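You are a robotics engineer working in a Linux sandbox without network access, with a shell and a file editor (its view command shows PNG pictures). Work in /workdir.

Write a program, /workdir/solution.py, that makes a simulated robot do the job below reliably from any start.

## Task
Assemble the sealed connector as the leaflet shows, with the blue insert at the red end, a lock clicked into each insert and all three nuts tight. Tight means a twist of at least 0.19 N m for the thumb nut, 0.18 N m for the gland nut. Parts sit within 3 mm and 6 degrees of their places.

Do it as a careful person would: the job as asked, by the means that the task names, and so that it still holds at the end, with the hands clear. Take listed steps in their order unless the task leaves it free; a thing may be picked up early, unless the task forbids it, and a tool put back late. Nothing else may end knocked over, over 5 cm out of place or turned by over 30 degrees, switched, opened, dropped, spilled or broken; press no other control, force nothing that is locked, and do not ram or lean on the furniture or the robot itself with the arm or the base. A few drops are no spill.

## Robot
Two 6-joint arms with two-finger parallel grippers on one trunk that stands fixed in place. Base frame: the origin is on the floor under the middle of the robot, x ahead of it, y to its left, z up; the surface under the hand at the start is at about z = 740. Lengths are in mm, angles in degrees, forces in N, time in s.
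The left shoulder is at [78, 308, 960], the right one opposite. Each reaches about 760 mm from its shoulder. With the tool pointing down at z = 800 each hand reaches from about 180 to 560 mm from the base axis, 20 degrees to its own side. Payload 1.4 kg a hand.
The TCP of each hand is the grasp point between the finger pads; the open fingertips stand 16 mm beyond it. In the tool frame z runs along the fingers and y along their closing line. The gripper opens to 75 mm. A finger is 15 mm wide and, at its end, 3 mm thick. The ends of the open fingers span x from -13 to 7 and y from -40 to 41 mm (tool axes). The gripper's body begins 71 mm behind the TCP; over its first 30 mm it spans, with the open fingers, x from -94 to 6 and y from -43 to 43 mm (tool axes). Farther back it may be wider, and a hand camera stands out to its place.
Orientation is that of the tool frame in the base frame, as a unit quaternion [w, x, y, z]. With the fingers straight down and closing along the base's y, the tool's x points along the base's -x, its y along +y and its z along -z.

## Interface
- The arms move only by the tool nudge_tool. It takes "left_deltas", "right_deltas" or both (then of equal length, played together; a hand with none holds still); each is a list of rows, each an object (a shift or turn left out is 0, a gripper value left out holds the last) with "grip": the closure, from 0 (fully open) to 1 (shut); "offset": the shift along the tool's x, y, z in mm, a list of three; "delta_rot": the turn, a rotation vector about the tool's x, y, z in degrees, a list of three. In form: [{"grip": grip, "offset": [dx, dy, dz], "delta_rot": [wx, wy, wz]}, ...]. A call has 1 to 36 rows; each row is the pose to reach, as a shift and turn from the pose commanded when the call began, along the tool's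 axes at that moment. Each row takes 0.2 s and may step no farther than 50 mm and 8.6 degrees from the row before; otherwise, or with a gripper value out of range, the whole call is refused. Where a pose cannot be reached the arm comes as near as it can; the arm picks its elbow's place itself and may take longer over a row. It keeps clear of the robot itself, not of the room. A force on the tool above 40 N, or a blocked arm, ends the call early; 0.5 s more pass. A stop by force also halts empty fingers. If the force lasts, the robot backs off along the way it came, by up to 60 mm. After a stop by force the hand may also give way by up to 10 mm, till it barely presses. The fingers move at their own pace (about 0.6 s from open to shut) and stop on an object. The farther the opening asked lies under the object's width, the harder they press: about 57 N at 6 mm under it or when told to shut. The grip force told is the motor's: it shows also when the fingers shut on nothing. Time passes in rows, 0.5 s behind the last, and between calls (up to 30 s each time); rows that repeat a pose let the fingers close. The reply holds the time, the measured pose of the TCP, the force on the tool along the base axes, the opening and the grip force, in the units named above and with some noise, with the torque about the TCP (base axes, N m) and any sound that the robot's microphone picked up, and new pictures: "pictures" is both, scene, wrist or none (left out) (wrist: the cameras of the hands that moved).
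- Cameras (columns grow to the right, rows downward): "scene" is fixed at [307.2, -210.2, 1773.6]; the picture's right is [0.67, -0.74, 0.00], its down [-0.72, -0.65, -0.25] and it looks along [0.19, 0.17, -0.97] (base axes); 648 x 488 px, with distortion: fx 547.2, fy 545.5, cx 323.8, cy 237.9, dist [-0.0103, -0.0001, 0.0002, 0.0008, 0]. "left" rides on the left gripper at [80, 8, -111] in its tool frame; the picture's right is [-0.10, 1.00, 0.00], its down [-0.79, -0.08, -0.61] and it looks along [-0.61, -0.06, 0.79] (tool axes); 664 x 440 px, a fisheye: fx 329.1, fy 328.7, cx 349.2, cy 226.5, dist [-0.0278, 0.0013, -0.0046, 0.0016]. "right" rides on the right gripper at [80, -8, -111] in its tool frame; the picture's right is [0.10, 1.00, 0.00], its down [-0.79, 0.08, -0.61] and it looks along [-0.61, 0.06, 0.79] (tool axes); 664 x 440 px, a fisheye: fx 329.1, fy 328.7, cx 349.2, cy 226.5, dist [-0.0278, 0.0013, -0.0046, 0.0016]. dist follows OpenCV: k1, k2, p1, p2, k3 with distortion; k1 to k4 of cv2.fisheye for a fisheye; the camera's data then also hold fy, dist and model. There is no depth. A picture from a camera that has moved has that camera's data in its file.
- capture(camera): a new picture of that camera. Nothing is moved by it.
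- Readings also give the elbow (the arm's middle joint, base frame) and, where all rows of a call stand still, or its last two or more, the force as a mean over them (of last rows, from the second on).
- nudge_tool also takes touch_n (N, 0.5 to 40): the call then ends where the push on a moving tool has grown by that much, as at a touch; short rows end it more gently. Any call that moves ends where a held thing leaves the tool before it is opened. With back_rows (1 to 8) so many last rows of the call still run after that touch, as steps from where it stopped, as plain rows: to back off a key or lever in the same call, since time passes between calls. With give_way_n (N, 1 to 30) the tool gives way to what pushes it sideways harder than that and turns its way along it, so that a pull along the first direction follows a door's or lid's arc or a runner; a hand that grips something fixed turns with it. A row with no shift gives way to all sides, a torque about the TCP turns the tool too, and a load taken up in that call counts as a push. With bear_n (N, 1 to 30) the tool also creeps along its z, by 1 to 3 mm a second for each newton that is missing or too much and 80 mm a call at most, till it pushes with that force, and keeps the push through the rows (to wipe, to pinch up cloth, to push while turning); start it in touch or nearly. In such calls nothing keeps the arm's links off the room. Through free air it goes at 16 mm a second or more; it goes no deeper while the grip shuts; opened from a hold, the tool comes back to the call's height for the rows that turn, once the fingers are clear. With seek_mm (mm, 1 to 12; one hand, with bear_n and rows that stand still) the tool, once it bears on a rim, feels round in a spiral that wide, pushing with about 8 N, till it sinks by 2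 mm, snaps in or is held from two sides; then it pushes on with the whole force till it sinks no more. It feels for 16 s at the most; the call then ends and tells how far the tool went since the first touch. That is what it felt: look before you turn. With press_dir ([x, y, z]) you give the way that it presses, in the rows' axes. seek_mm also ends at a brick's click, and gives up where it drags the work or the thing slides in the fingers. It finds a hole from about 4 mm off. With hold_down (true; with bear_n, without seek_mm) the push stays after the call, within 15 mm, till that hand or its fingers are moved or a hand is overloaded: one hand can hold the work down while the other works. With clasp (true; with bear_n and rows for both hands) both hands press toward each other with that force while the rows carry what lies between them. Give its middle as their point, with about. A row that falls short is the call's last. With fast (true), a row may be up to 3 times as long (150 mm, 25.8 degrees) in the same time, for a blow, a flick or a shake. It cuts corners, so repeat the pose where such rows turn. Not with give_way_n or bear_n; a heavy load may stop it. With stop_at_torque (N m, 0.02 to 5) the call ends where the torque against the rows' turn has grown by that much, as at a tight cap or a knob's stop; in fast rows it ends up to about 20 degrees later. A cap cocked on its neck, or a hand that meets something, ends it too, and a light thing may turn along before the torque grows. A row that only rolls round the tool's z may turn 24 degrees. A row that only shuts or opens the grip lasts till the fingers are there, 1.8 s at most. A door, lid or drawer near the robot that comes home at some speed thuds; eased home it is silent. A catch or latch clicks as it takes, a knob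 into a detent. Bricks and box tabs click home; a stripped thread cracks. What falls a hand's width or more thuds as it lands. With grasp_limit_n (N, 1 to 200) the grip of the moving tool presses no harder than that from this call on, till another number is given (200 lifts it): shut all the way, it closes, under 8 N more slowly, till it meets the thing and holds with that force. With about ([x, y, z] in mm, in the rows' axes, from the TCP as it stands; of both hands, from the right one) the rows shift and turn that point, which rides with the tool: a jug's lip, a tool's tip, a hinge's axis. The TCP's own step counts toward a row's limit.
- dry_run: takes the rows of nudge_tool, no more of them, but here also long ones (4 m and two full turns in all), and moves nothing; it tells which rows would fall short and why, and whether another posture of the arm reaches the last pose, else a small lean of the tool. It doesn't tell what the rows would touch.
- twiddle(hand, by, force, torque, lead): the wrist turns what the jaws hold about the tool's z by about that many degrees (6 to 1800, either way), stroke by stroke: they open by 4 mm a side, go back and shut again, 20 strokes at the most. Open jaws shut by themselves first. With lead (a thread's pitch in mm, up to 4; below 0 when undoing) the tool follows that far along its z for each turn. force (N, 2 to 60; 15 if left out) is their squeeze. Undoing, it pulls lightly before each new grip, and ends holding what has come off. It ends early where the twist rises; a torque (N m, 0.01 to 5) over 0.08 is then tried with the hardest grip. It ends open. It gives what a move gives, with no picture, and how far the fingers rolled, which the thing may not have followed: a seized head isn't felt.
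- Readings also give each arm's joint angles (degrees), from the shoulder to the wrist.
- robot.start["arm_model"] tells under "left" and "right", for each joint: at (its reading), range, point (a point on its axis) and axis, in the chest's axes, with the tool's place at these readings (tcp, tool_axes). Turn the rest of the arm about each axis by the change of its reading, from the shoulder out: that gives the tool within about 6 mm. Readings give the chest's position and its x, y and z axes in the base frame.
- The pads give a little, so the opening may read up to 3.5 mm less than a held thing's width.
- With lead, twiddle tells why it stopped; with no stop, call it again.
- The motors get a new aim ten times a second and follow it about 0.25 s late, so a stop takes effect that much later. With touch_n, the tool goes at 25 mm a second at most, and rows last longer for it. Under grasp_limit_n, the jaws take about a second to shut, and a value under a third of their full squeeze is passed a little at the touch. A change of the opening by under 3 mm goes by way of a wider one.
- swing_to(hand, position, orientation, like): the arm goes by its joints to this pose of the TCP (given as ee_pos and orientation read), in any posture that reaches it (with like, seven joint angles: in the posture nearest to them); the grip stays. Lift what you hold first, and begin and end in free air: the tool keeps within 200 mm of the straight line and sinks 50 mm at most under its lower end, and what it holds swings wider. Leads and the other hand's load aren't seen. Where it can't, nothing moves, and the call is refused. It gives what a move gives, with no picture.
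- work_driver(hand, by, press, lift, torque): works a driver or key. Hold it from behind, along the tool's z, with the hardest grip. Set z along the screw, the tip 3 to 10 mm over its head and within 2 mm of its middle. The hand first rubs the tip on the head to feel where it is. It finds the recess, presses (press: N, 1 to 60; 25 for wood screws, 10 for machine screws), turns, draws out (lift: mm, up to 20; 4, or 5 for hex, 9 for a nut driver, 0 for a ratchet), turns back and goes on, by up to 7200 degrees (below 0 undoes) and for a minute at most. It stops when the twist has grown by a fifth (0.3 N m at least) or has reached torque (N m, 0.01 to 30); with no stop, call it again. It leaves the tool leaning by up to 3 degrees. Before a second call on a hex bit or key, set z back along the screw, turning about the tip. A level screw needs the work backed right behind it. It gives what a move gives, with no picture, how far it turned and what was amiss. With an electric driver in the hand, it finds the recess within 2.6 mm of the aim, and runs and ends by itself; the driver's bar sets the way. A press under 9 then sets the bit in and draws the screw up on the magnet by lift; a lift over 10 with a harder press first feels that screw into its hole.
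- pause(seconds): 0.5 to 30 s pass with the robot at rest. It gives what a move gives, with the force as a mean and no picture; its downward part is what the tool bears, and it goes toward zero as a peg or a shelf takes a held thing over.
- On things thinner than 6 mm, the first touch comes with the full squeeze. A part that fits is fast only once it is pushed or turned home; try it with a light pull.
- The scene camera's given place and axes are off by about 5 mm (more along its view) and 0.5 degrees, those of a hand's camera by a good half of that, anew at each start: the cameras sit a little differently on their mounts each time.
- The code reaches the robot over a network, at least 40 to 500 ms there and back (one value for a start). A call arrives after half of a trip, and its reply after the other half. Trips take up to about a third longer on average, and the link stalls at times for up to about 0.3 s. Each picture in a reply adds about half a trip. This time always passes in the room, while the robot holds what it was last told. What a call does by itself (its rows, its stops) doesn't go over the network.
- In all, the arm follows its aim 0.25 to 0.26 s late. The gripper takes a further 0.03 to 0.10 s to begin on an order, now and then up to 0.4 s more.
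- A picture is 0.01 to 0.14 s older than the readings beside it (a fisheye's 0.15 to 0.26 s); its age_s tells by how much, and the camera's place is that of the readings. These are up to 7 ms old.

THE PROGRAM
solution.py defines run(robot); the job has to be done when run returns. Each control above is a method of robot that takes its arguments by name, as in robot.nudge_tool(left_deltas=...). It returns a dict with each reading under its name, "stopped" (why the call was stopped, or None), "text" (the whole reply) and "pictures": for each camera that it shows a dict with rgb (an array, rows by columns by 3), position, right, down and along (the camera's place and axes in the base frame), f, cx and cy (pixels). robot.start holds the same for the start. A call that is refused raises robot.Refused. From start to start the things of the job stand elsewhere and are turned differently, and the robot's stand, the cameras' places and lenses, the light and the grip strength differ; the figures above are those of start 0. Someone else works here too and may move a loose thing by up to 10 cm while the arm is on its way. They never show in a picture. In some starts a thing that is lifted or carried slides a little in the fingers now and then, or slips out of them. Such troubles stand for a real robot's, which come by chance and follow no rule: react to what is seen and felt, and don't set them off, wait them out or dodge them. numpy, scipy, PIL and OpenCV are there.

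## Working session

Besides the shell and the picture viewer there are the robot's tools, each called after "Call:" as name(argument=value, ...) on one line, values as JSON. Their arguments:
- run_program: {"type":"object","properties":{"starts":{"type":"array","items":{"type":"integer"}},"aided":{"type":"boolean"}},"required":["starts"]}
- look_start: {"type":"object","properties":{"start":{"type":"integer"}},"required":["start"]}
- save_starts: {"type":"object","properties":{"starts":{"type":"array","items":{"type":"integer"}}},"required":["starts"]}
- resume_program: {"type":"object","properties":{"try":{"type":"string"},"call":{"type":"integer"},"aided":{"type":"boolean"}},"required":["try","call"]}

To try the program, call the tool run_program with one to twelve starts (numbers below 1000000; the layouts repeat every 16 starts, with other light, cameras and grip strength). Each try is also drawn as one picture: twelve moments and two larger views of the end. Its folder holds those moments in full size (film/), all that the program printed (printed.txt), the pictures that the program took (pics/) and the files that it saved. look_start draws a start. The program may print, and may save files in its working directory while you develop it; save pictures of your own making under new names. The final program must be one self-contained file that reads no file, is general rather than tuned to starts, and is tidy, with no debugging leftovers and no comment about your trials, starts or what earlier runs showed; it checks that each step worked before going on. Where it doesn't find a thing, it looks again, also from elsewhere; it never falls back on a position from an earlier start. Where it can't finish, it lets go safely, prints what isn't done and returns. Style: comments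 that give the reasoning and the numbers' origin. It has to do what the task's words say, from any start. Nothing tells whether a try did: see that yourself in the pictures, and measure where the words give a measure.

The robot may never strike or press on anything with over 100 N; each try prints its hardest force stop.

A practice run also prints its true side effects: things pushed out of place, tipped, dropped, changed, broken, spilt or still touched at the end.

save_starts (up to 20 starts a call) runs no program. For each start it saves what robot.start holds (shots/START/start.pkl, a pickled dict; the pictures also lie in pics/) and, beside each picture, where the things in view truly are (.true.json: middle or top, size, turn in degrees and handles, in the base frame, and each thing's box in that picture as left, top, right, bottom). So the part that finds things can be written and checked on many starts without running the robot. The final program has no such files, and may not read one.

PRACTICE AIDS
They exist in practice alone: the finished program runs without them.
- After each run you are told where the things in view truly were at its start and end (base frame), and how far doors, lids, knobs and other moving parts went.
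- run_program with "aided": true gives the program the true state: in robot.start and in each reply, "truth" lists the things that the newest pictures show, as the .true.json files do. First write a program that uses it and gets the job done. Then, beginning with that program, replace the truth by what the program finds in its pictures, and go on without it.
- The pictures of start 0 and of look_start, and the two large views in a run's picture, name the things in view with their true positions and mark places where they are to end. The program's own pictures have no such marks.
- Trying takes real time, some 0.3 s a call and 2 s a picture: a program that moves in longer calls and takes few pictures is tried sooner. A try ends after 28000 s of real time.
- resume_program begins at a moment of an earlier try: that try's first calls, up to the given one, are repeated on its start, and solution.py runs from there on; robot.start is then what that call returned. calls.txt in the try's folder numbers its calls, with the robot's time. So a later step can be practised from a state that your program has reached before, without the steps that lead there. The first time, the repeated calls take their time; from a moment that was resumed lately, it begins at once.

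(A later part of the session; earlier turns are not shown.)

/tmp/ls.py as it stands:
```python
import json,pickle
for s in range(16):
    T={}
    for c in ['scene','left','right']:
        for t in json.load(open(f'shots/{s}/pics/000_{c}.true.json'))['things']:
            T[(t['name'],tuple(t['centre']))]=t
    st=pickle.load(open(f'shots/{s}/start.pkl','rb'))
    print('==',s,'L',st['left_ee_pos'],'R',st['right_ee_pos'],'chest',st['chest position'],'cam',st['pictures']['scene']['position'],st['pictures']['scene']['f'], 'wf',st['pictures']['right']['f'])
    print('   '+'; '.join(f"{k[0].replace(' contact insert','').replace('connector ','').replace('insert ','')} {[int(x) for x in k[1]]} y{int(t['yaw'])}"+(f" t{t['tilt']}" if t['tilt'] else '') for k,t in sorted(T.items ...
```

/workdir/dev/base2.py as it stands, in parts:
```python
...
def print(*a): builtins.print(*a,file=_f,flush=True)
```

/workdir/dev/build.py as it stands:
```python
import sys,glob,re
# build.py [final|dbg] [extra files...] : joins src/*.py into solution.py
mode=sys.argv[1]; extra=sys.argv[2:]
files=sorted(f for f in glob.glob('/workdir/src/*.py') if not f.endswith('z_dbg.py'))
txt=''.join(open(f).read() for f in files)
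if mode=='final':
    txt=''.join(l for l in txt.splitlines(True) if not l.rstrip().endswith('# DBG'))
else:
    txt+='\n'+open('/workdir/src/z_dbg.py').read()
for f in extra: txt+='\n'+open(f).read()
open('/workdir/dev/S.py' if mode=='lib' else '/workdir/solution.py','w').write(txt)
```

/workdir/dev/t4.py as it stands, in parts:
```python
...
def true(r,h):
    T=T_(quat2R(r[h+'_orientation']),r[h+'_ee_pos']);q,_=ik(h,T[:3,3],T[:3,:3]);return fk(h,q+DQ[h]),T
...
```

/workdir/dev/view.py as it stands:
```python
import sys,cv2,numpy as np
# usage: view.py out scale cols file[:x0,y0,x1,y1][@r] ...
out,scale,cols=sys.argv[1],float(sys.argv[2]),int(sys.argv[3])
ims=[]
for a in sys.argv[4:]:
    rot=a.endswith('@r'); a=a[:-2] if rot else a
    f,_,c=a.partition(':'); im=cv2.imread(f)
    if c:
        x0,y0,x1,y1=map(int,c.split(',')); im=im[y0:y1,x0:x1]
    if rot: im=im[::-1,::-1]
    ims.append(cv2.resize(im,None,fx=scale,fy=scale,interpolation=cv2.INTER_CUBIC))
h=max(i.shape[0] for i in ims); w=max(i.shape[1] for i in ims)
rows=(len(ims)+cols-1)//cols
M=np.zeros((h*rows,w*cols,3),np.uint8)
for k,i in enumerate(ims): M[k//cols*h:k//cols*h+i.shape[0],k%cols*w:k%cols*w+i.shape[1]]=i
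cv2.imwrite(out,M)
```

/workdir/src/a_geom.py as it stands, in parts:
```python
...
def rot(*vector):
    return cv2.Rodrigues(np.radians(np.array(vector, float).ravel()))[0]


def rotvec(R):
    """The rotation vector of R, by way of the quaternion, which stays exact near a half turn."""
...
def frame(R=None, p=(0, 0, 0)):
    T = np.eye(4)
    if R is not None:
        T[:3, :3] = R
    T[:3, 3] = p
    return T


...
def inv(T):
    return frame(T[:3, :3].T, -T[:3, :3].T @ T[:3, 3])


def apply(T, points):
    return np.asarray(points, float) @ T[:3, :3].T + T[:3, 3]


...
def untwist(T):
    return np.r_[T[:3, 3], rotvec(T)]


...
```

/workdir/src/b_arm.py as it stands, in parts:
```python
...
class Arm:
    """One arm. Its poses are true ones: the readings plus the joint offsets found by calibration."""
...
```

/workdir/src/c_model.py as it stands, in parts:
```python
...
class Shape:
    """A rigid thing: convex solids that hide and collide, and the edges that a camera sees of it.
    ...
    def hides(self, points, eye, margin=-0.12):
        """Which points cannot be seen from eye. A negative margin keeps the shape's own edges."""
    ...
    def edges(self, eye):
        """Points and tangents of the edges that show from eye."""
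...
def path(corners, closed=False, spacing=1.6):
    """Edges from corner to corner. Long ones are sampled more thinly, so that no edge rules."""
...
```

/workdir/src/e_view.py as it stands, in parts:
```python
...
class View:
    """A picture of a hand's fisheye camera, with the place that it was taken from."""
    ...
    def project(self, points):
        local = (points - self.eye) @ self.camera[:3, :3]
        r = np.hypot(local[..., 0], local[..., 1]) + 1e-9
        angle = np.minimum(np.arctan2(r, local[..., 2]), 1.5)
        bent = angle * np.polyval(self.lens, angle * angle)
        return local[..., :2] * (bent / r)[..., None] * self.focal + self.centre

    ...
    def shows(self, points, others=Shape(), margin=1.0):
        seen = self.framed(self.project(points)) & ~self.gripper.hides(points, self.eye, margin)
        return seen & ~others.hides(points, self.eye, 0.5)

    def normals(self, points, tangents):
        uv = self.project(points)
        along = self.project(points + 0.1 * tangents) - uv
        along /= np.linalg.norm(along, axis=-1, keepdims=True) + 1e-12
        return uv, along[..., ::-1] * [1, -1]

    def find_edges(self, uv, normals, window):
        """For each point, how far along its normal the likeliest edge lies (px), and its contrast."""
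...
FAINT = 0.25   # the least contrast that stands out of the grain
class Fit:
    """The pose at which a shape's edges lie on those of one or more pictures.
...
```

View /workdir/start0/pics/000_scene.png

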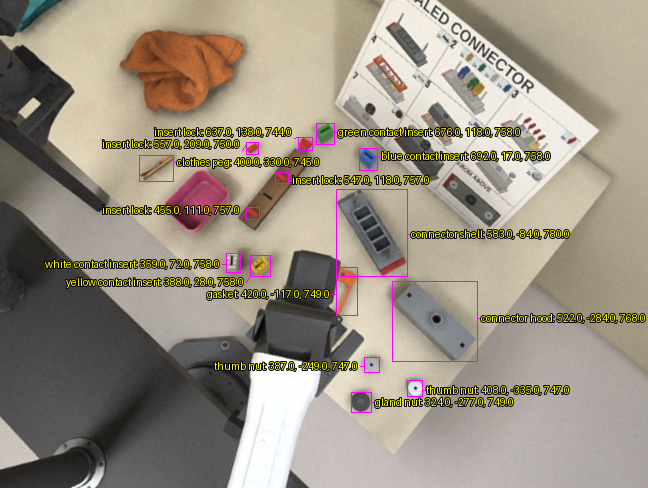

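```bash
cd /workdir && python3 /tmp/ls.py | grep -v '^==' | cut -c1-700; cd runs/005_start0/pics; python3 /workdir/dev/view.py /tmp/m.png 0.9 3 003_left.png 005_left.png 006_left.png 016_right.png 017_right.png 018_right.png; ls; cat ../calls.txt | cut -c1-150 | head -30
```

```text
   blue [692, 17, 758] y180; clothes peg [400, 330, 745] y-10; hood [522, -284, 768] y87; shell [583, -84, 780] y71; gasket [420, -117, 749] y16 t6; gasket rest [393, -100, 746] y-102; gland nut [324, -277, 749] y158; green [676, 118, 758] y74; lock [455, 111, 757] y5; lock [547, 118, 757] y5; lock [557, 209, 750] y-104; lock [637, 138, 744] y-176 t90; thumb nut [387, -249, 747] y130; thumb nut [408, -335, 747] y-165; white [359, 72, 758] y-51; yellow [388, 28, 758] y-97
   blue [592, 123, 758] y-113; hood [518, -129, 768] y88; shell [527, 37, 780] y-164; gasket [333, 88, 745] y22 t6; gasket rest [353, 35, 746] y-90; gland nut [315, -122, 749] y-80; green [520, 168, 758] y81; lock [352, 216, 750] y29; lock [422, 168, 750] y99; lock [465, 319, 750] y168; lock [634, 268, 750] y60; peg tub [350, 355, 760] y-90; thumb nut [393, -93, 747] y-33; thumb nut [455, -57, 747] y-134; white [309, 193, 758] y179; yellow [374, 173, 758] y-79
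   blue [501, 39, 758] y-90; hood [542, -286, 768] y168; shell [533, -62, 780] y0; gasket [366, -119, 754] y102; gasket rest [353, -115, 746] y-90; gland nut [323, -269, 749] y28; green [550, 41, 758] y-20; lock [352, 58, 750] y-90; lock [391, 107, 757] y0; lock [483, 107, 757] y0; lock [605, 76, 750] y-177; peg tub [350, 205, 760] y-90; thumb nut [292, -343, 747] y-35; thumb nut [293, -170, 747] y-168; white [326, 2, 758] y19; yellow [447, 49, 758] y9
   blue [610, 99, 758] y-80; hood [544, -193, 768] y178; shell [537, -47, 780] y-149; gasket [488, 79, 742] y-180; gland nut [365, -230, 749] y-76; green [616, 164, 758] y37; lock [273, 222, 750] y34; lock [453, 273, 750] y89; lock [472, 314, 750] y22; lock [607, 209, 750] y-62; lock rack [460, 207, 748] y-90; peg tub [350, 305, 760] y-90; thumb nut [342, -148, 747] y135; thumb nut [409, -77, 747] y179; white [287, 96, 758] y84; yellow [489, 138, 758] y-110
   blue [535, 55, 758] y161; clothes peg [350, 430, 745] y-10; hood [575, -236, 768] y-8; shell [512, -73, 780] y60; gasket [369, -118, 755] y-91 t13; gasket rest [353, -15, 746] y-90; gland nut [290, -127, 749] y-17; green [603, 206, 758] y96; lock [325, 255, 744] y95 t90; lock [523, 243, 744] y-17 t90; lock [531, 287, 750] y-156; lock [598, 155, 750] y93; thumb nut [373, -130, 747] y152; thumb nut [385, -205, 747] y180; white [495, 148, 758] y-9; yellow [502, 102, 758] y99
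   blue [582, 51, 758] y-28; clothes peg [350, 480, 745] y-10; hood [568, -149, 768] y7; shell [529, -42, 780] y11; gasket [345, 35, 754] y-91; gasket rest [345, 35, 746] y-91; gland nut [277, -16, 749] y-42; green [600, 114, 758] y163; lock [505, 187, 750] y-170; lock [505, 274, 757] y-6; lock [509, 120, 750] y95; lock [551, 269, 757] y-6; thumb nut [336, -206, 747] y66; thumb nut [418, -133, 747] y96; white [379, 157, 758] y-172; yellow [451, 165, 758] y-3
   blue [509, 53, 758] y32; clothes peg [350, 380, 745] y-10; hood [564, -204, 768] y19; shell [554, -58, 780] y-148; gasket [331, -131, 750] y16 t9; gasket rest [351, -74, 746] y-92; gland nut [321, -244, 749] y-82; green [570, 70, 758] y-101; lock [296, 76, 750] y22; lock [453, 239, 750] y173; lock [480, 106, 750] y43; lock [483, 157, 757] y0; thumb nut [400, -229, 747] y-118; thumb nut [426, -56, 747] y-86; white [353, 47, 758] y5; yellow [414, 86, 758] y-62
   blue [559, 34, 758] y-78; clothes peg [350, 430, 745] y-10; hood [553, -192, 768] y-168; shell [480, -15, 780] y-90; gasket [294, -8, 749] y107 t5; gasket rest [353, -15, 746] y-90; gland nut [291, -241, 749] y149; green [554, 172, 758] y38; lock [290, 124, 750] y140; lock [440, 128, 750] y110; lock [440, 222, 757] y3; lock [630, 175, 750] y-122; thumb nut [305, -144, 747] y-140; thumb nut [381, -155, 747] y-85; white [531, 121, 758] y69; yellow [368, 108, 758] y-13
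   blue [496, 111, 758] y-90; clothes peg [350, 480, 745] y-10; hood [526, -120, 768] y28; shell [545, -7, 780] y1; gasket [284, 66, 742] y91; gasket rest [353, 35, 746] y-90; gland nut [384, -148, 749] y-97; green [513, 152, 758] y-122; lock [373, 144, 750] y93; lock [402, 201, 750] y-144; lock [515, 203, 750] y-24; lock [626, 246, 750] y-169; thumb nut [413, -94, 747] y-116; thumb nut [414, -4, 747] y-55; white [411, 98, 758] y-149; yellow [505, 61, 758] y-19
   blue [451, 75, 758] y13; hood [551, -193, 768] y-16; shell [555, -44, 780] y0; gasket [283, -63, 742] y-82; gasket rest [353, -15, 746] y-90; gland nut [367, -240, 749] y-97; green [635, 60, 758] y163; lock [386, 209, 757] y-3; lock [505, 305, 750] y159; lock [572, 29, 750] y-152; lock [585, 101, 750] y-147; lock rack [455, 206, 748] y-93; thumb nut [298, -178, 747] y44; thumb nut [394, -174, 747] y86; white [515, 105, 758] y-18; yellow [448, 18, 758] y-118
   blue [469, 110, 758] y169; clothes peg [300, 430, 745] y-10; hood [486, -215, 768] y-7; shell [462, -68, 780] y-96; gasket [268, 161, 742] y86; gland nut [240, -71, 749] y-141; green [589, -4, 758] y45; lock [335, 93, 750] y-99; lock [400, 79, 750] y123; lock [496, 159, 750] y75; lock [547, 110, 750] y177; peg tub [300, 305, 760] y-90; thumb nut [310, -144, 747] y-113; thumb nut [368, -188, 747] y45; white [238, 33, 758] y165; yellow [358, -2, 758] y-154
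   blue [432, 88, 758] y2; hood [488, -253, 768] y1; shell [479, -82, 780] y-106; gasket [353, -121, 754] y-69 t12; gasket rest [341, -99, 746] y-104; gland nut [283, -261, 749] y147; green [524, 49, 758] y40; lock [300, 105, 750] y-35; lock [361, 54, 750] y97; lock [460, 231, 750] y152; lock [526, 96, 750] y-60; lock rack [410, 157, 748] y-90; thumb nut [234, -125, 747] y169; thumb nut [244, -202, 747] y10; white [239, 23, 758] y-139; yellow [310, 47, 758] y172
   blue [605, 62, 758] y-96; hood [566, -239, 768] y9; shell [577, -58, 780] y-60; gasket [391, -108, 749] y54 t15; gasket rest [353, -65, 746] y-90; gland nut [277, -187, 749] y-135; green [473, 7, 758] y18; lock [356, 97, 750] y-131; lock [515, 215, 750] y-156; lock [573, 208, 750] y24; lock [631, 105, 750] y12; peg tub [350, 255, 760] y-90; thumb nut [325, -287, 747] y-123; thumb nut [443, -278, 747] y77; white [377, 44, 758] y-128; yellow [506, 79, 758] y-131
   blue [614, 89, 758] y22; hood [615, -122, 768] y84; shell [489, 25, 780] y-93; gasket [339, 18, 753] y49 t12; gasket rest [353, 35, 746] y-90; gland nut [333, -131, 749] y166; green [560, 31, 758] y40; lock [307, 217, 750] y-123; lock [325, 258, 750] y-155; lock [383, 199, 750] y-4; lock [486, 313, 750] y73; lock rack [460, 257, 748] y-90; thumb nut [410, -75, 747] y-124; thumb nut [454, -178, 747] y65; white [325, 163, 758] y128; yellow [433, 205, 758] y-82
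   blue [603, 121, 758] y9; hood [538, -131, 768] y163; shell [533, -23, 780] y173; gasket [329, -6, 749] y103 t15; gasket rest [355, -70, 746] y-92; gland nut [331, -184, 749] y-27; green [535, 58, 758] y169; lock [371, 163, 757] y1; lock [417, 164, 757] y1; lock [556, 132, 750] y-75; lock [596, 56, 750] y-5; peg tub [350, 255, 760] y-90; thumb nut [301, -117, 747] y171; thumb nut [471, -249, 747] y-36; white [383, 111, 758] y117; yellow [430, 68, 758] y-86
   blue [466, 78, 758] y-111; hood [634, -29, 768] y62; shell [487, -56, 780] y72; gasket [326, 46, 745] y16 t6; gasket rest [353, -15, 746] y-90; gland nut [295, -156, 749] y27; green [587, 90, 758] y-19; lock [289, 158, 750] y-4; lock [367, 208, 750] y-31; lock [512, 195, 757] y-2; lock [520, 344, 750] y134; peg tub [350, 305, 760] y-90; thumb nut [358, -212, 747] y176; thumb nut [373, -121, 747] y12; white [342, 158, 758] y-47; yellow [463, 138, 758] y40
000_left.json
000_left.png
000_right.json
000_right.png
000_scene.json
000_scene.png
003_left.json
003_left.png
005_left.json
005_left.png
006_left.json
006_left.png
007_left.json
007_left.png
009_left.json
009_left.png
010_left.json
010_left.png
011_left.json
011_left.png
016_right.json
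016_right.png
017_right.json
017_right.png
018_right.json
018_right.png
020_right.json
020_right.png
021_right.json
021_right.png
023_right.json
023_right.png
024_right.json
024_right.png
1 0.8 s nudge_tool
2 3.0 s nudge_tool
3 5.5 s nudge_tool
4 7.2 s nudge_tool
5 8.9 s nudge_tool
6 11.2 s nudge_tool
7 14.1 s nudge_tool
8 16.0 s nudge_tool
9 18.9 s nudge_tool
10 22.7 s nudge_tool
11 24.8 s nudge_tool
12 27.2 s nudge_tool
13 28.9 s nudge_tool
14 30.5 s nudge_tool
15 33.0 s nudge_tool
16 36.1 s nudge_tool
17 38.0 s nudge_tool
18 41.1 s nudge_tool
19 44.6 s nudge_tool
20 46.6 s nudge_tool
```

View /tmp/m.png

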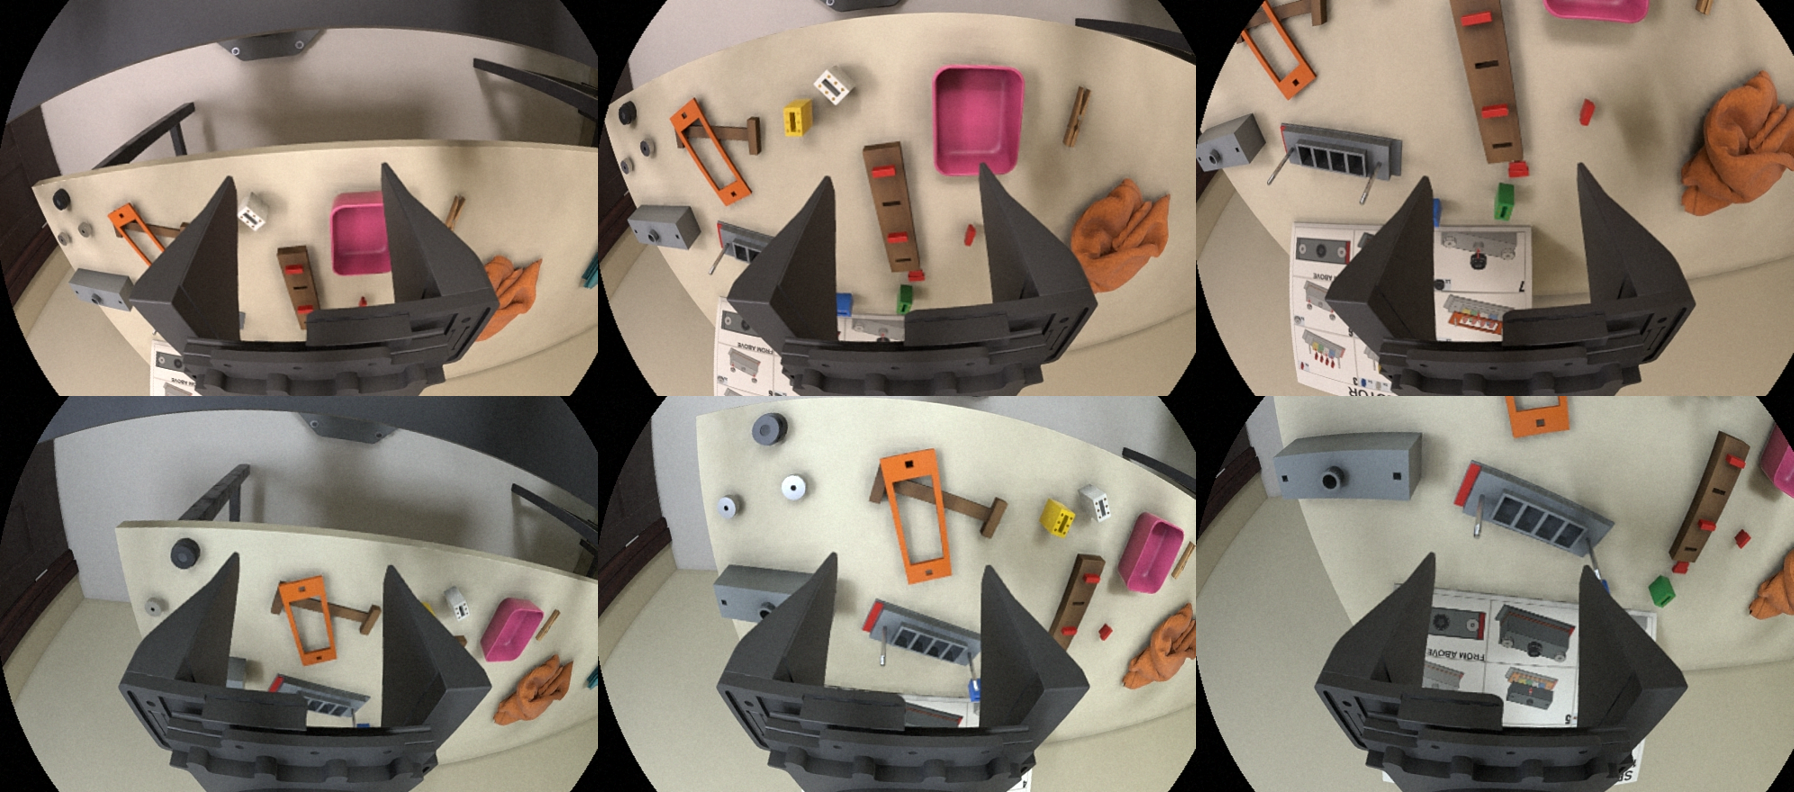

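```bash
cd /workdir/runs; python3 /workdir/dev/view.py /tmp/m.png 0.72 4 $(for s in 1 2 3 4 5 6 9 12 13 14 15 0; do ls 005_start$s/pics/*_right.png | sed -n 3p; done)
```

```text
(no output)
```

View /tmp/m.png

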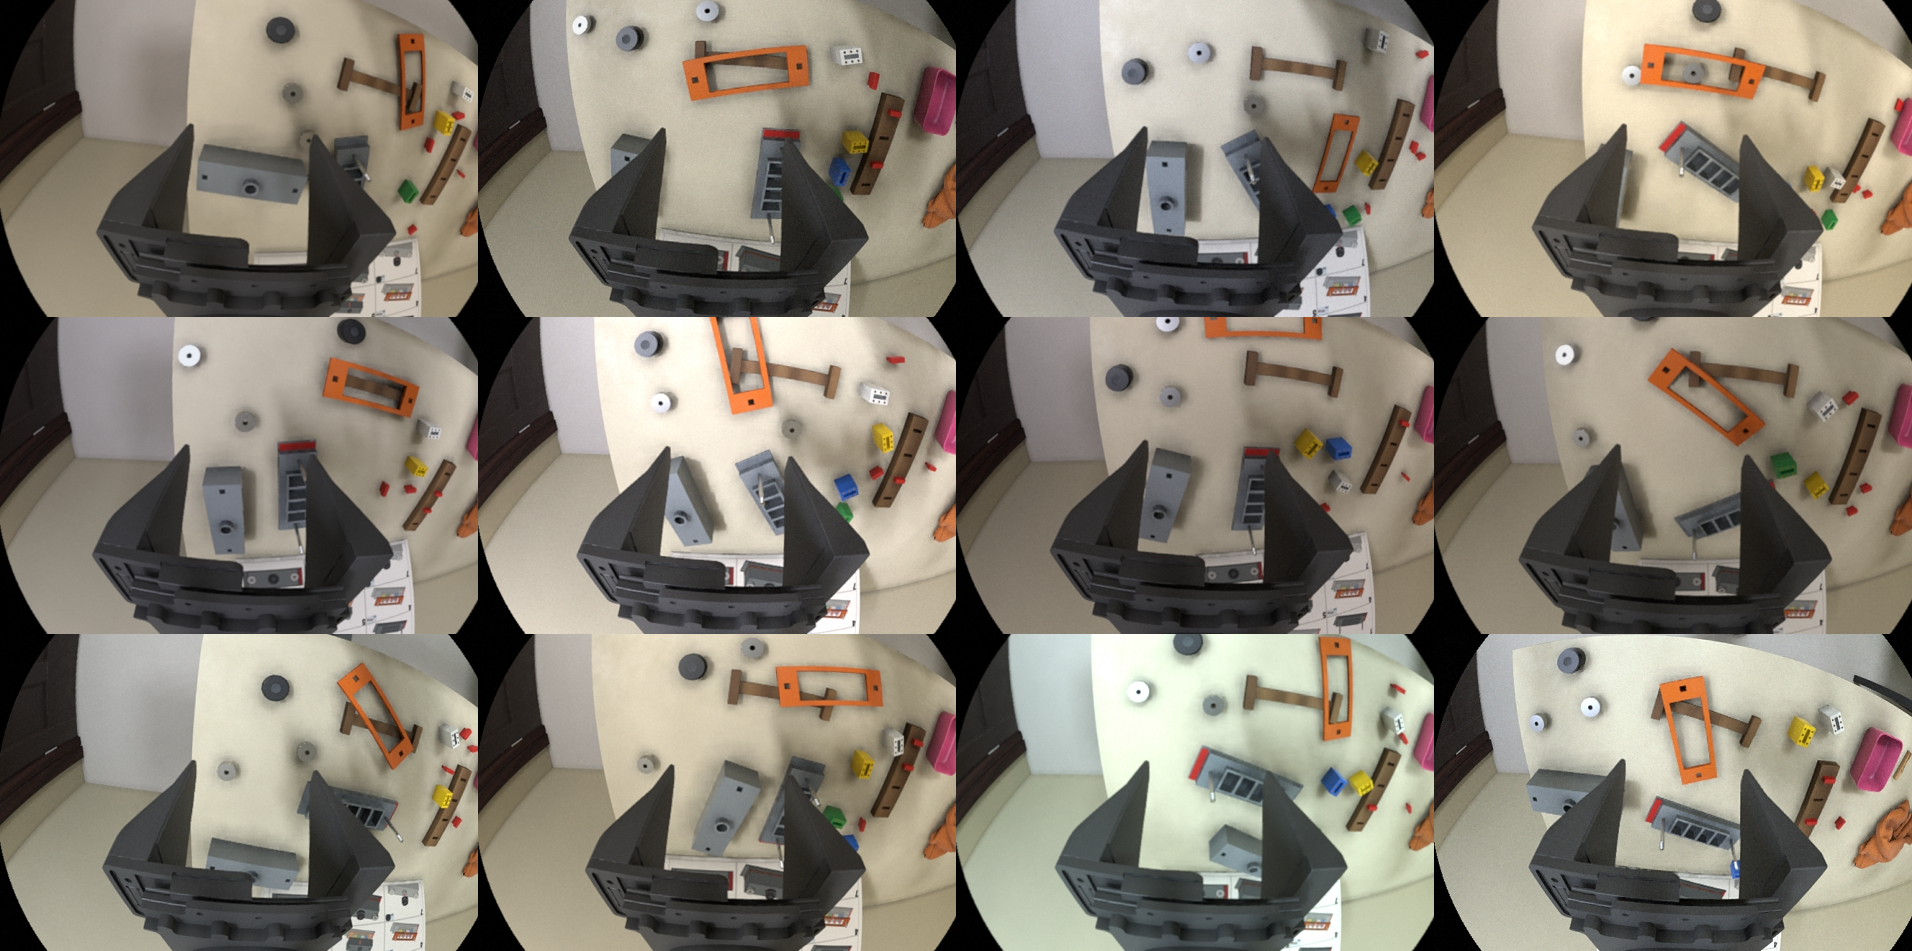

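```bash
cd /workdir && cat dev/t2.py dev/t3.py | head -70; python3 - <<'E'
import pickle
f=open('runs/005_start0/views.pkl','rb'); v=pickle.load(f)
print(v['truth'][:3]); print({k:(x if k!='rgb' else 0) for k,x in v['data'].items()})
import json
for s in (0,4,12):
    for t in json.load(open(f'shots/{s}/pics/000_scene.true.json'))['things']:
        if 'gasket'==t['name'] or t['tilt']: print(t)
E
ls runs/002_start0/pics runs/004_start10/pics | grep png | tr '\n' ' '
```

```text
from vis0 import *
g=dict(G0);V=[]
def pts(g,eye,ns=None):
    E,B=shell_model(g);E=E+stud_edges(g,eye)
    if ns is None: ns=[max(2,int(np.linalg.norm(np.subtract(*e))/2.5)) for e in E]
    P,D=samples(E,ns);return P,D,~hidden(P,eye,B),ns
def gp(eye):
    P,D,v,_=pts(g,eye);return P[v],D[v]
for run in ['003_start10','003_start8','003_start7','003_start11']:
    log=pickle.load(open(f'/workdir/runs/{run}/log.pkl','rb'))
    for tag,name,k,r in [l for l in log if l[0]=='cal']:
        h=list(r['pictures'])[0];cam=Cam(r['pictures'][h]);t=truth(r,'connector shell')[0]
        To=T_(rv([0,0,t['yaw']]),[*t['centre'][:2],740]);M=inv(cam.T)@To
        M=coarse(cam,M,*gp(inv(M)[:3,3]));M,q,_=fit(cam,M,gp)
        V.append(dict(run=run,h=h,cam=cam,To=To,M=M,q=q,r=r))
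keys=list(g)
for it in range(8):
    A=np.zeros((len(keys),)*2);b=np.zeros(len(keys))
    for v in V:
        cam=v['cam'];v['M'],v['q'],_=fit(cam,v['M'],gp,(3,2,1.5));M=v['M'];eye=inv(M)[:3,3]
        P,D,vis,ns=pts(g,eye);uv,n=normals(cam,ap(M,P),D@M[:3,:3].T);off,ok,_=search(cam,uv,n,3 if it<5 else 2);ok&=vis
        Jp=np.stack([((cam.proj(ap(M@ex(np.eye(6)[k]*.01),P))-uv)*n).sum(1)/.01 for k in range(6)],1)
        Jg=np.stack([((cam.proj(ap(M,pts({**g,k:g[k]+.01},eye,ns)[0]))-uv)*n).sum(1)/.01 for k in keys],1)
        wt=ok/(1+(off/(1.5 if it<5 else .6))**2);Hpp=Jp.T@(Jp*wt[:,None]);Hpg=Jp.T@(Jg*wt[:,None]);K=np.linalg.solve(Hpp,Hpg)
        A+=Jg.T@(Jg*wt[:,None])-Hpg.T@K;b+=Jg.T@(wt*off)-K.T@(Jp.T@(wt*off))
    x=np.linalg.solve(A+np.eye(len(keys)),b)
    for k,d in zip(keys,x):g[k]+=d
    print({k:round(float(x),2) for k,x in g.items()},np.mean([v['q'] for v in V]).round(2))
ims=[]
for v in V[::12]:
    uv=v['cam'].proj(ap(v['M'],gp(inv(v['M'])[:3,3])[0]));ims.append(crop(draw(v['cam'],uv,2.5),uv,2.5))
sheet(ims,3,'/tmp/a.png')
out=[]
for v in V:
    h=v['h'];r=v['r'];Tt=T_(quat2R(r[h+'_orientation']),r[h+'_ee_pos']);Tc=v['To']@inv(v['M']);Ttrue=Tc@inv(v['cam'].T)@Tt
    d=lg(inv(Tt)@Ttrue)
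    out.append((v['run'],h,r[h+'_joint angles'],Tt,Ttrue,v['q']))
    if v['run'] in('003_start10','003_start8'):print(v['run'][4:],h[0],np.round(r[h+'_joint angles']).astype(int),round(v['q'],2),'tool',d.round(1),'base',(Ttrue[:3,3]-Tt[:3,3]).round(1),logR(Ttrue[:3,:3]@Tt[:3,:3].T).round(1))
pickle.dump(out,open('/tmp/cal.pkl','wb'))
from vis0 import *
from scipy.optimize import least_squares
np.set_printoptions(linewidth=200,suppress=True)
D=pickle.load(open('/tmp/cal.pkl','rb'))
for d in D[::20]: print(lg(inv(fk(d[1],np.delete(d[2],2)))@d[3]).round(2))
for run in sorted(set(d[0] for d in D)):
  for h in('left','right'):
    S=[d for d in D if d[0]==run and d[1]==h and d[5]>0.75]
    Q=[np.delete(d[2],2) for d in S]
    def res(x,raw=False):
        r=[]
        for d,q in zip(S,Q):
            Tp=T_(p=[0,0,-3.5])@T_(rv([0,0,x[14]]),[x[12],x[13],0])@fk(h,q+x[:6])@inv(fk(h,q))@d[3]@ex(x[6:12])
            c=T_(p=[0,0,90])
            r.append(lg(inv(Tp@c)@d[4]@c))
        r=np.array(r)
        return r if raw else np.r_[(r/[.4,.4,.4,.15,.15,.15]).ravel(),x[:6]/2,x[6:9]/2,x[9:12]/.3,x[12:14]/.5,x[14]/.05]
    s=least_squares(res,np.zeros(15));print(run,h,len(S),'dq',s.x[:6].round(2),'cam',s.x[6:12].round(1),'rms',res(s.x,True).std(0).round(2))
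[{'name': 'connector shell', 'centre': [583.0, -84.0, 780.0], 'size': [176.0, 56.0, 81.0], 'yaw': 71.0, 'tilt': 0, 'foot_top_z': [740.0, 821.0]}, {'name': 'blue contact insert', 'centre': [692.0, 17.0, 758.0], 'size': [19.0, 30.0, 36.0], 'yaw': 180.0, 'tilt': 0, 'foot_top_z': [740.0, 776.0]}, {'name': 'white contact insert', 'centre': [359.0, 72.0, 758.0], 'size': [19.0, 30.0, 36.0], 'yaw': -51.0, 'tilt': 0, 'foot_top_z': [740.0, 776.0]}]
{'position': array([ 171.6,  159.9, 1052.9]), 'right': array([ 0.108 ,  0.994 , -0.0155]), 'down': array([ 0.8466, -0.0838,  0.5256]), 'along': array([ 0.5212, -0.0699, -0.8506]), 'f': 329.1, 'cx': 349.2, 'cy': 226.5, 'fy': 328.7, 'dist': array([-0.0278,  0.0013, -0.0046,  0.0016]), 'model': 'fisheye', 'age_s': 0.226, 'rgb': 0}
{'name': 'gasket', 'centre': [420.0, -117.0, 749.0], 'size': [150.0, 52.0, 5.0], 'yaw': 16.0, 'tilt': 6, 'foot_top_z': [740.0, 759.0], 'box': [336, 267, 357, 315]}
{'name': 'insert lock', 'centre': [637.0, 138.0, 744.0], 'size': [8.0, 24.0, 20.0], 'yaw': -176.0, 'tilt': 90, 'foot_top_z': [740.0, 748.0], 'box': [298, 137, 312, 150]}
{'name': 'gasket', 'centre': [369.0, -118.0, 755.0], 'size': [150.0, 52.0, 5.0], 'yaw': -91.0, 'tilt': 13, 'foot_top_z': [740.0, 769.0], 'box': [383, 222, 449, 288]}
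{'name': 'insert lock', 'centre': [325.0, 255.0, 744.0], 'size': [8.0, 24.0, 20.0], 'yaw': 95.0, 'tilt': 90, 'foot_top_z': [740.0, 748.0], 'box': [288, 409, 304, 426]}
{'name': 'insert lock', 'centre': [523.0, 243.0, 744.0], 'size': [8.0, 24.0, 20.0], 'yaw': -17.0, 'tilt': 90, 'foot_top_z': [740.0, 748.0], 'box': [214, 325, 229, 340]}
{'name': 'gasket', 'centre': [391.0, -108.0, 749.0], 'size': [150.0, 52.0, 5.0], 'yaw': 54.0, 'tilt': 15, 'foot_top_z': [740.0, 759.0], 'box': [356, 245, 421, 270]}
000_left.png 000_right.png 000_scene.png 001_right.png 001_scene.png 002_right.png 003_right.png 004_right.png 004_scene.png 005_right.png 006_right.png 009_right.png 010_right.png 011_right.png 013_right.png 017_left.png 018_left.png 019_left.png 019_scene.png 021_left.png 000_left.png 000_right.png 000_scene.png 003_right.png 004_right.png 006_right.png 007_right.png 060_left.png 063_left.png 067_right.png 069_right.png 072_right.png 075_left.png 077_left.png 088_right.png 091_right.png 094_right.png 096_left.png 099_left.png 111_right.png 113_right.png 115_right.png 118_left.png 120_left.png 131_right.png 133_right.png 136_right.png 138_left.png 140_left.png 151_right.png 153_right.png 156_right.png 158_left.png 160_left.png 
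```

```bash
cd /workdir && grep -n -A22 'def shell_model' dev/vis0.py | cut -c1-220; grep -n 'G0' dev/vis0.py | head -3; cd runs/004_start10/pics; python3 /workdir/dev/view.py /tmp/m.png 0.7 4 060_left.png 063_left.png 067_right.png 069_right.png 072_right.png 075_left.png 077_left.png 088_right.png 003_right.png 004_right.png 006_right.png 007_right.png
```

```text
81:def shell_model(g):
82-    B=[(-88,88,-28,28,0,g['h0']),(-g['bx'],g['bx'],-g['by'],g['by'],g['h0'],g['h1']),(-g['cx'],g['cx'],-g['cy'],g['cy'],g['h1'],g['h2'])]
83-    E=box_edges(*B[0],'tb')+box_edges(*B[1],'tv')+box_edges(*B[2],'tbv')
84-    for i in range(4):
85-        c=(i-1.5)*g['pitch'];E+=box_edges(c-g['px'],c+g['px'],-g['py'],g['py'],0,g['h2'],'t')
86-    return E,B
87-G0=dict(h0=3,h1=17,h2=26,bx=75,by=26,cx=51,cy=19,pitch=24,px=10,py=15.5,sx=63,sr=3)
88-def stud_edges(g,eye):
89-    E=[]
90-    for sx in (-g['sx'],g['sx']):
91-        d=eye[:2]-[sx,0];n=np.array([-d[1],d[0]])/np.linalg.norm(d)
92-        for k in(-1,1):
93-            q=np.array([sx,0])+k*g['sr']*n;E.append([(*q,g['h1']+3),(*q,76)])
94-    return E
95-def coarse(cam,M,P,D,w=24):
96-    gx=cv2.Sobel(cam.img,cv2.CV_32F,1,0)/8;gy=cv2.Sobel(cam.img,cv2.CV_32F,0,1)/8
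97-    uv,n=normals(cam,ap(M,P),D@M[:3,:3].T);H,W=gx.shape[:2]
98-    gx=np.pad(gx,((w,w),(w,w),(0,0)));gy=np.pad(gy,((w,w),(w,w),(0,0)))
99-    S=np.zeros((2*w+1,2*w+1),np.float32)
100-    for (u,v),nn in zip(np.round(uv).astype(int),n):
101-        if 0<=u<W and 0<=v<H:
102-            a=gx[v:v+2*w+1,u:u+2*w+1];b=gy[v:v+2*w+1,u:u+2*w+1]
103-            S+=np.minimum(np.linalg.norm(a*nn[0]+b*nn[1],axis=2),10)-np.minimum(np.linalg.norm(a*nn[1]-b*nn[0],axis=2),10)
87:G0=dict(h0=3,h1=17,h2=26,bx=75,by=26,cx=51,cy=19,pitch=24,px=10,py=15.5,sx=63,sr=3)
```

View /tmp/m.png

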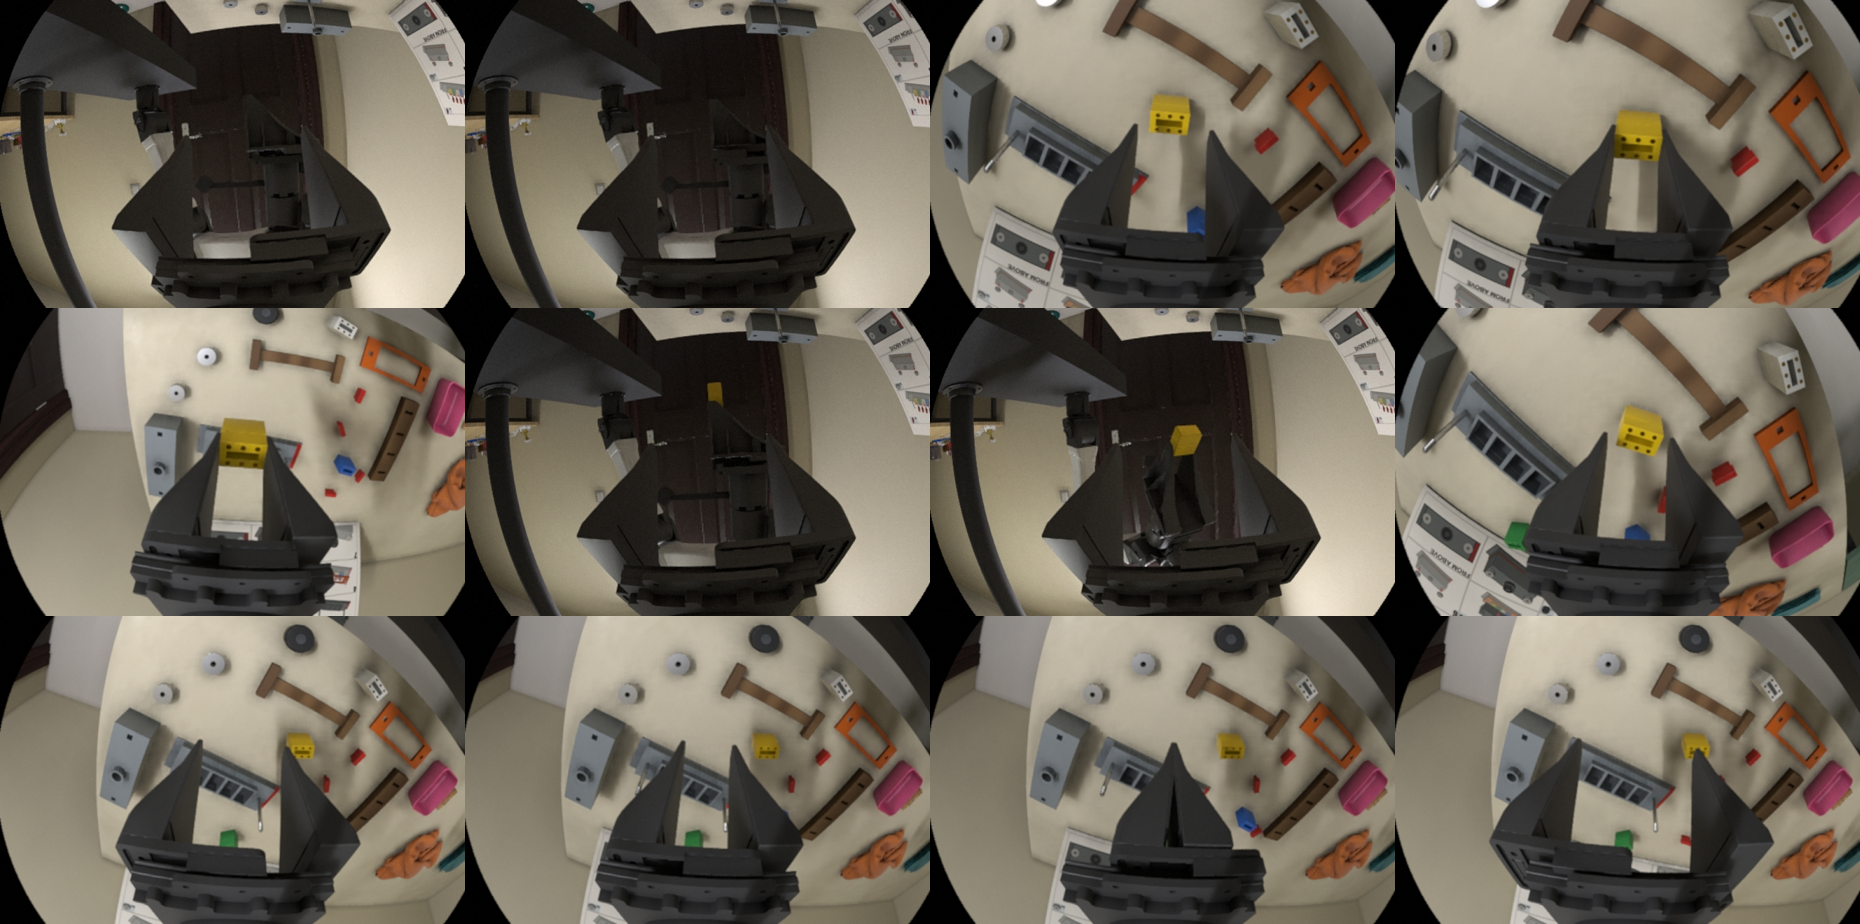

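```bash
cd /workdir && cat > dev/H.py <<'E'
import os,sys,pickle,glob,time,subprocess
os.environ['OFFLINE']='1'
subprocess.run([sys.executable,'/workdir/dev/build.py','lib'])
sys.path.insert(0,'/workdir/dev')
import S
from S import *
class Fake:
    def __init__(s,start): s.start=start; s.truth=start.get('truth')
def records(run):
    f=open(f'/workdir/runs/{run}/views.pkl','rb')
    while True:
        try: yield pickle.load(f)
        except EOFError: return
def load(run,only=None,calibrated=False):
    robot=Fake(pickle.load(open(f'/workdir/runs/{run}/start.pkl','rb')))
    arms={s:Arm(robot,s) for s in('left','right')}; views=[]
    for i,v in enumerate(records(run)):
        if only is not None and i not in only: views.append(None); continue
        a=arms[v['side']]; a.reading=v['reading']; a.opening=v['opening']
        if calibrated: a.offsets=v['offsets']; a.mount=v['mount']
        d=dict(v['data']); d['rgb']=cv2.imdecode(d['rgb'],1)
        w=View(d,a); w.truth=v['truth']; w.call=v['call']; w.rec=v; views.append(w)
    return robot,arms,views
def tpose(t):
    return frame(rot(0,0,t['yaw']),[*t['centre'][:2],t['foot_top_z'][0]])
def overlay(view,items,scale=3,pad=25,box=None):
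    """items: (shape,pose) ; crop round them"""
    U=[]
    for shape,pose in items:
        p,_=shape.edges(apply(inv(pose),view.eye)); U.append(view.project(apply(pose,p)))
    A=np.vstack(U) if U else None
    x0,y0,x1,y1=box or (*np.maximum(A.min(0)-pad,0).astype(int),*np.minimum(A.max(0)+pad,view.size).astype(int))
    im=view.data['rgb'][y0:y1,x0:x1,::-1]
    if im.size==0: return np.zeros((10,10,3),np.uint8)
    im=cv2.resize(im,None,fx=scale,fy=scale,interpolation=cv2.INTER_CUBIC)
    for k,uv in enumerate(U):
        for u in (uv-[x0,y0]+.5)*scale-.5: cv2.circle(im,tuple((u*16).astype(int)),12,[(0,255,0),(255,0,255),(255,255,0)][k%3],-1,cv2.LINE_AA,4)
    return im
def sheet(ims,out='/tmp/a.png',width=1900):
    rows=[[]]
    for i in ims:
        i=i[:,:width]
        if sum(j.shape[1]+4 for j in rows[-1])+i.shape[1]>width: rows.append([])
        rows[-1].append(i)
    H=sum(max(j.shape[0] for j in r)+4 for r in rows if r); M=np.zeros((H,max(sum(j.shape[1]+4 for j in r) for r in rows),3),np.uint8); y=0
    for r in rows:
        if not r: continue
        x=0
        for j in r: M[y:y+j.shape[0],x:x+j.shape[1]]=j; x+=j.shape[1]+4
        y+=max(j.shape[0] for j in r)+4
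    cv2.imwrite(out,M)
RUNS=[f'005_start{s}' for s in (0,1,2,3,4,5,6,9,12,13,14,15)]
def dims(make,g,obs,its=6,fixed=(),prior=1.0,verbose=True):
    """obs: list of dict(views,pose,spread,prior,margin); joint fit of shape numbers"""
    keys=[k for k in g if k not in fixed]
    for it in range(its):
        A=np.zeros((len(keys),)*2);b=np.zeros(len(keys)); sh=make(g); sc=[]
        alt=[make({**g,k:g[k]+.003}) for k in keys]
        for o in obs:
            f=Fit(o['views'],sh,o['pose'],o['spread'],prior=o['prior'],windows=(3,2,1.5) if it else (5,3.5,2.5,2),margin=o.get('margin',1.0)); o['pose']=P=f.pose; sc.append(f.score); o['score']=f.score
            if f.score<o.get('least',.4): continue
            Jp=[];Jg=[];M=[];W=[]; c=apply(P,f.pivot)
            for v in o['views']:
                eye=apply(inv(P),v.eye); E=lambda s:Shape((),s.points,s.tangents,s.rounds).edges(eye)
                p,t=E(sh); vis=~sh.hides(p,eye); p=apply(P,p); vis&=v.shows(p) if o.get('margin',1) else True
                if not vis.any(): continue
                uv,n=v.normals(p,t@P[:3,:3].T); w=3 if it<its-2 else 2; m,con=v.find_edges(uv,n,w)
                sl=np.stack([((v.project(p+.05*a)-uv)*n).sum(1)/.05 for a in np.eye(3)],1)
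                Jp.append(np.c_[sl,np.radians(np.cross(p-c,sl))])
                Jg.append(np.stack([((apply(P,q)-p)*sl).sum(1)/.003 if len(q:=E(s)[0])==len(p) else 0*m for s in alt],1))
                M.append(m);W.append(vis*np.clip(con/FAINT-.8,0,1)/(1+(m/(.3*w))**2))
            Jp,Jg,M,W=np.vstack(Jp),np.vstack(Jg),np.concatenate(M),np.concatenate(W)
            St=np.diag(1/np.array(o['spread'],float)**2); back=np.r_[apply(o['prior'],f.pivot)-c,rotvec(o['prior'][:3,:3]@P[:3,:3].T)]
            Hpp=Jp.T@(Jp*W[:,None])+St;Hpg=Jp.T@(Jg*W[:,None]);K=np.linalg.solve(Hpp,Hpg)
            A+=Jg.T@(Jg*W[:,None])-Hpg.T@K;b+=Jg.T@(W*M)-K.T@(Jp.T@(W*M)+St@back)
        x=np.linalg.solve(A+prior*np.eye(len(keys)),b)
        for k,d in zip(keys,x): g[k]+=float(d)
        if verbose and it in(0,its-2,its-1): print({k:round(x,2) for k,x in g.items()},'score',np.round(np.percentile(sc,[10,50,90]),2))
    return g
E
cat > dev/f1.py <<'E'
from H import *
def make(g):
    s=Shape()
    for side in(-1,1):
        y=g['y']
        s+=path([(7,side*(y+g['t0']),16),(7,side*(y+g['t1']),g['z1']),(7,side*(y+g['t2']),-40)])
        s+=path([(g['b0'],side*y,16),(g['b1'],side*y,-30)])
        s+=path([(g['b0'],side*y,16),(g['b0'],side*(y+g['t0']),16),(7,side*(y+g['t0']),16)],spacing=1.0)
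    return s
g=dict(y=38.5,t0=2.5,t1=7.5,z1=-8,t2=20.3,b0=-5,b1=-51)
obs=[];ims=[]
for run in RUNS:
    robot,arms,views=load(run)
    for side,a in arms.items():
        V=[v for v in views if v.arm is a]
        for v in V: v.camera=a.mount; v.eye=a.mount[:3,3]
        f=Fit(V,make(g),np.eye(4),[3,3,3,.3,.3,.3],windows=(16,12,8,5,3,2),margin=0)
        obs.append(dict(views=V,pose=f.pose,prior=np.eye(4),spread=[3,3,3,.4,.4,.4],margin=0))
        print(run,side,round(f.score,2),untwist(f.pose).round(1),f.doubt.round(2))
dims(make,g,obs,its=6)
X=np.array([untwist(o['pose']) for o in obs]);print(X.mean(0).round(2),X.std(0).round(2))
sheet([overlay(o['views'][2],[(make(g),o['pose'])],3) for o in obs[:4]],width=2400)
E
cd dev && time python3 f1.py
```

```text
005_start0 left 0.58 [-1.8 -3.9 -4.1 -0.1 -0.2  0.3] [0.07 0.08 0.17 0.12 0.11 0.19]
005_start0 right 0.61 [ 0.8 -1.   0.2  0.4 -0.1  0.2] [0.06 0.09 0.16 0.13 0.1  0.19]
005_start1 left 0.61 [-3.9 -0.7 -0.2  0.1  0.1  0.2] [0.06 0.09 0.17 0.12 0.11 0.2 ]
005_start1 right 0.56 [ 2.2  2.  -0.8 -0.1  0.1  0. ] [0.07 0.1  0.2  0.13 0.1  0.22]
005_start2 left 0.54 [-3.   2.1 -0.2 -0.1 -0.3 -0.3] [0.07 0.09 0.19 0.13 0.11 0.19]
005_start2 right 0.59 [-1.5 -2.3 -3.1  0.3  0.1  0.1] [0.06 0.08 0.16 0.12 0.1  0.18]
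005_start3 left 0.57 [-4.3 -1.8  0.6  0.1 -0.  -0.1] [0.07 0.09 0.18 0.12 0.11 0.2 ]
005_start3 right 0.59 [-0.9 -2.1  1.5  0.  -0.   0.4] [0.07 0.08 0.17 0.12 0.1  0.19]
005_start4 left 0.45 [3.8 0.9 4.6 0.  1.9 0.1] [0.06 0.08 0.14 0.14 0.11 0.18]
005_start4 right 0.56 [-0.6 -0.2  2.1 -0.1 -0.3  0.3] [0.07 0.09 0.19 0.13 0.1  0.2 ]
005_start5 left 0.56 [-1.2  0.8 -1.  -0.  -0.1  0. ] [0.07 0.09 0.19 0.12 0.1  0.2 ]
005_start5 right 0.58 [ 0.7 -2.1 -3.4  0.4  0.  -0. ] [0.07 0.09 0.18 0.12 0.1  0.2 ]
005_start6 left 0.57 [-2.6  1.6 -3.3 -0.  -0.4 -0.1] [0.07 0.09 0.17 0.12 0.1  0.19]
005_start6 right 0.6 [-2.8 -1.2 -0.7  0.4  0.   0.1] [0.07 0.09 0.18 0.12 0.11 0.2 ]
005_start9 left 0.56 [-7.2 -0.3 -1.3 -0.3 -0.2  0.2] [0.08 0.09 0.21 0.12 0.11 0.21]
005_start9 right 0.53 [ 3.6 -0.1 -3.3  0.2 -0.1 -0. ] [0.07 0.1  0.2  0.13 0.1  0.21]
005_start12 left 0.47 [ 4.1  1.3  3.   0.   1.6 -0.2] [0.06 0.07 0.13 0.14 0.1  0.17]
005_start12 right 0.55 [ 1.4 -2.6 -8.1  0.2 -0.1 -0.2] [0.06 0.1  0.18 0.13 0.1  0.2 ]
005_start13 left 0.62 [-2.9 -1.1  5.3  0.2  0.   0.4] [0.06 0.08 0.16 0.12 0.1  0.18]
005_start13 right 0.59 [-1.4  3.4  1.4  0.   0.1 -0.2] [0.07 0.09 0.19 0.13 0.11 0.2 ]
005_start14 left 0.56 [-0.2  1.8 -5.   0.4 -0.1 -0.2] [0.06 0.08 0.16 0.12 0.1  0.18]
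005_start14 right 0.57 [-5.8  0.6  2.   0.2 -0.1  0.1] [0.08 0.09 0.19 0.12 0.11 0.2 ]
005_start15 left 0.55 [-2.3  3.1 -0.9 -0.3  0.  -0.3] [0.07 0.09 0.18 0.12 0.1  0.19]
005_start15 right 0.58 [-0.6  0.6  0.1 -0.  -0.2 -0. ] [0.07 0.09 0.19 0.13 0.11 0.21]
{'y': 37.49, 't0': 2.5, 't1': 7.0, 'z1': -8.55, 't2': 20.04, 'b0': -5.94, 'b1': -47.74} score [0.53 0.56 0.6 ]
{'y': 37.69, 't0': 2.5, 't1': 7.07, 'z1': -9.85, 't2': 19.56, 'b0': -7.88, 'b1': -40.33} score [0.73 0.75 0.77]
{'y': 37.88, 't0': 2.5, 't1': 7.08, 'z1': -10.1, 't2': 19.44, 'b0': -8.11, 'b1': -40.3} score [0.72 0.75 0.77]
[ 0.61 -0.06 -1.51  0.11 -0.08  0.05] [2.8  1.93 2.7  0.26 0.49 0.25]
real	0m7.444s
user	0m6.106s
sys	0m0.965s
```

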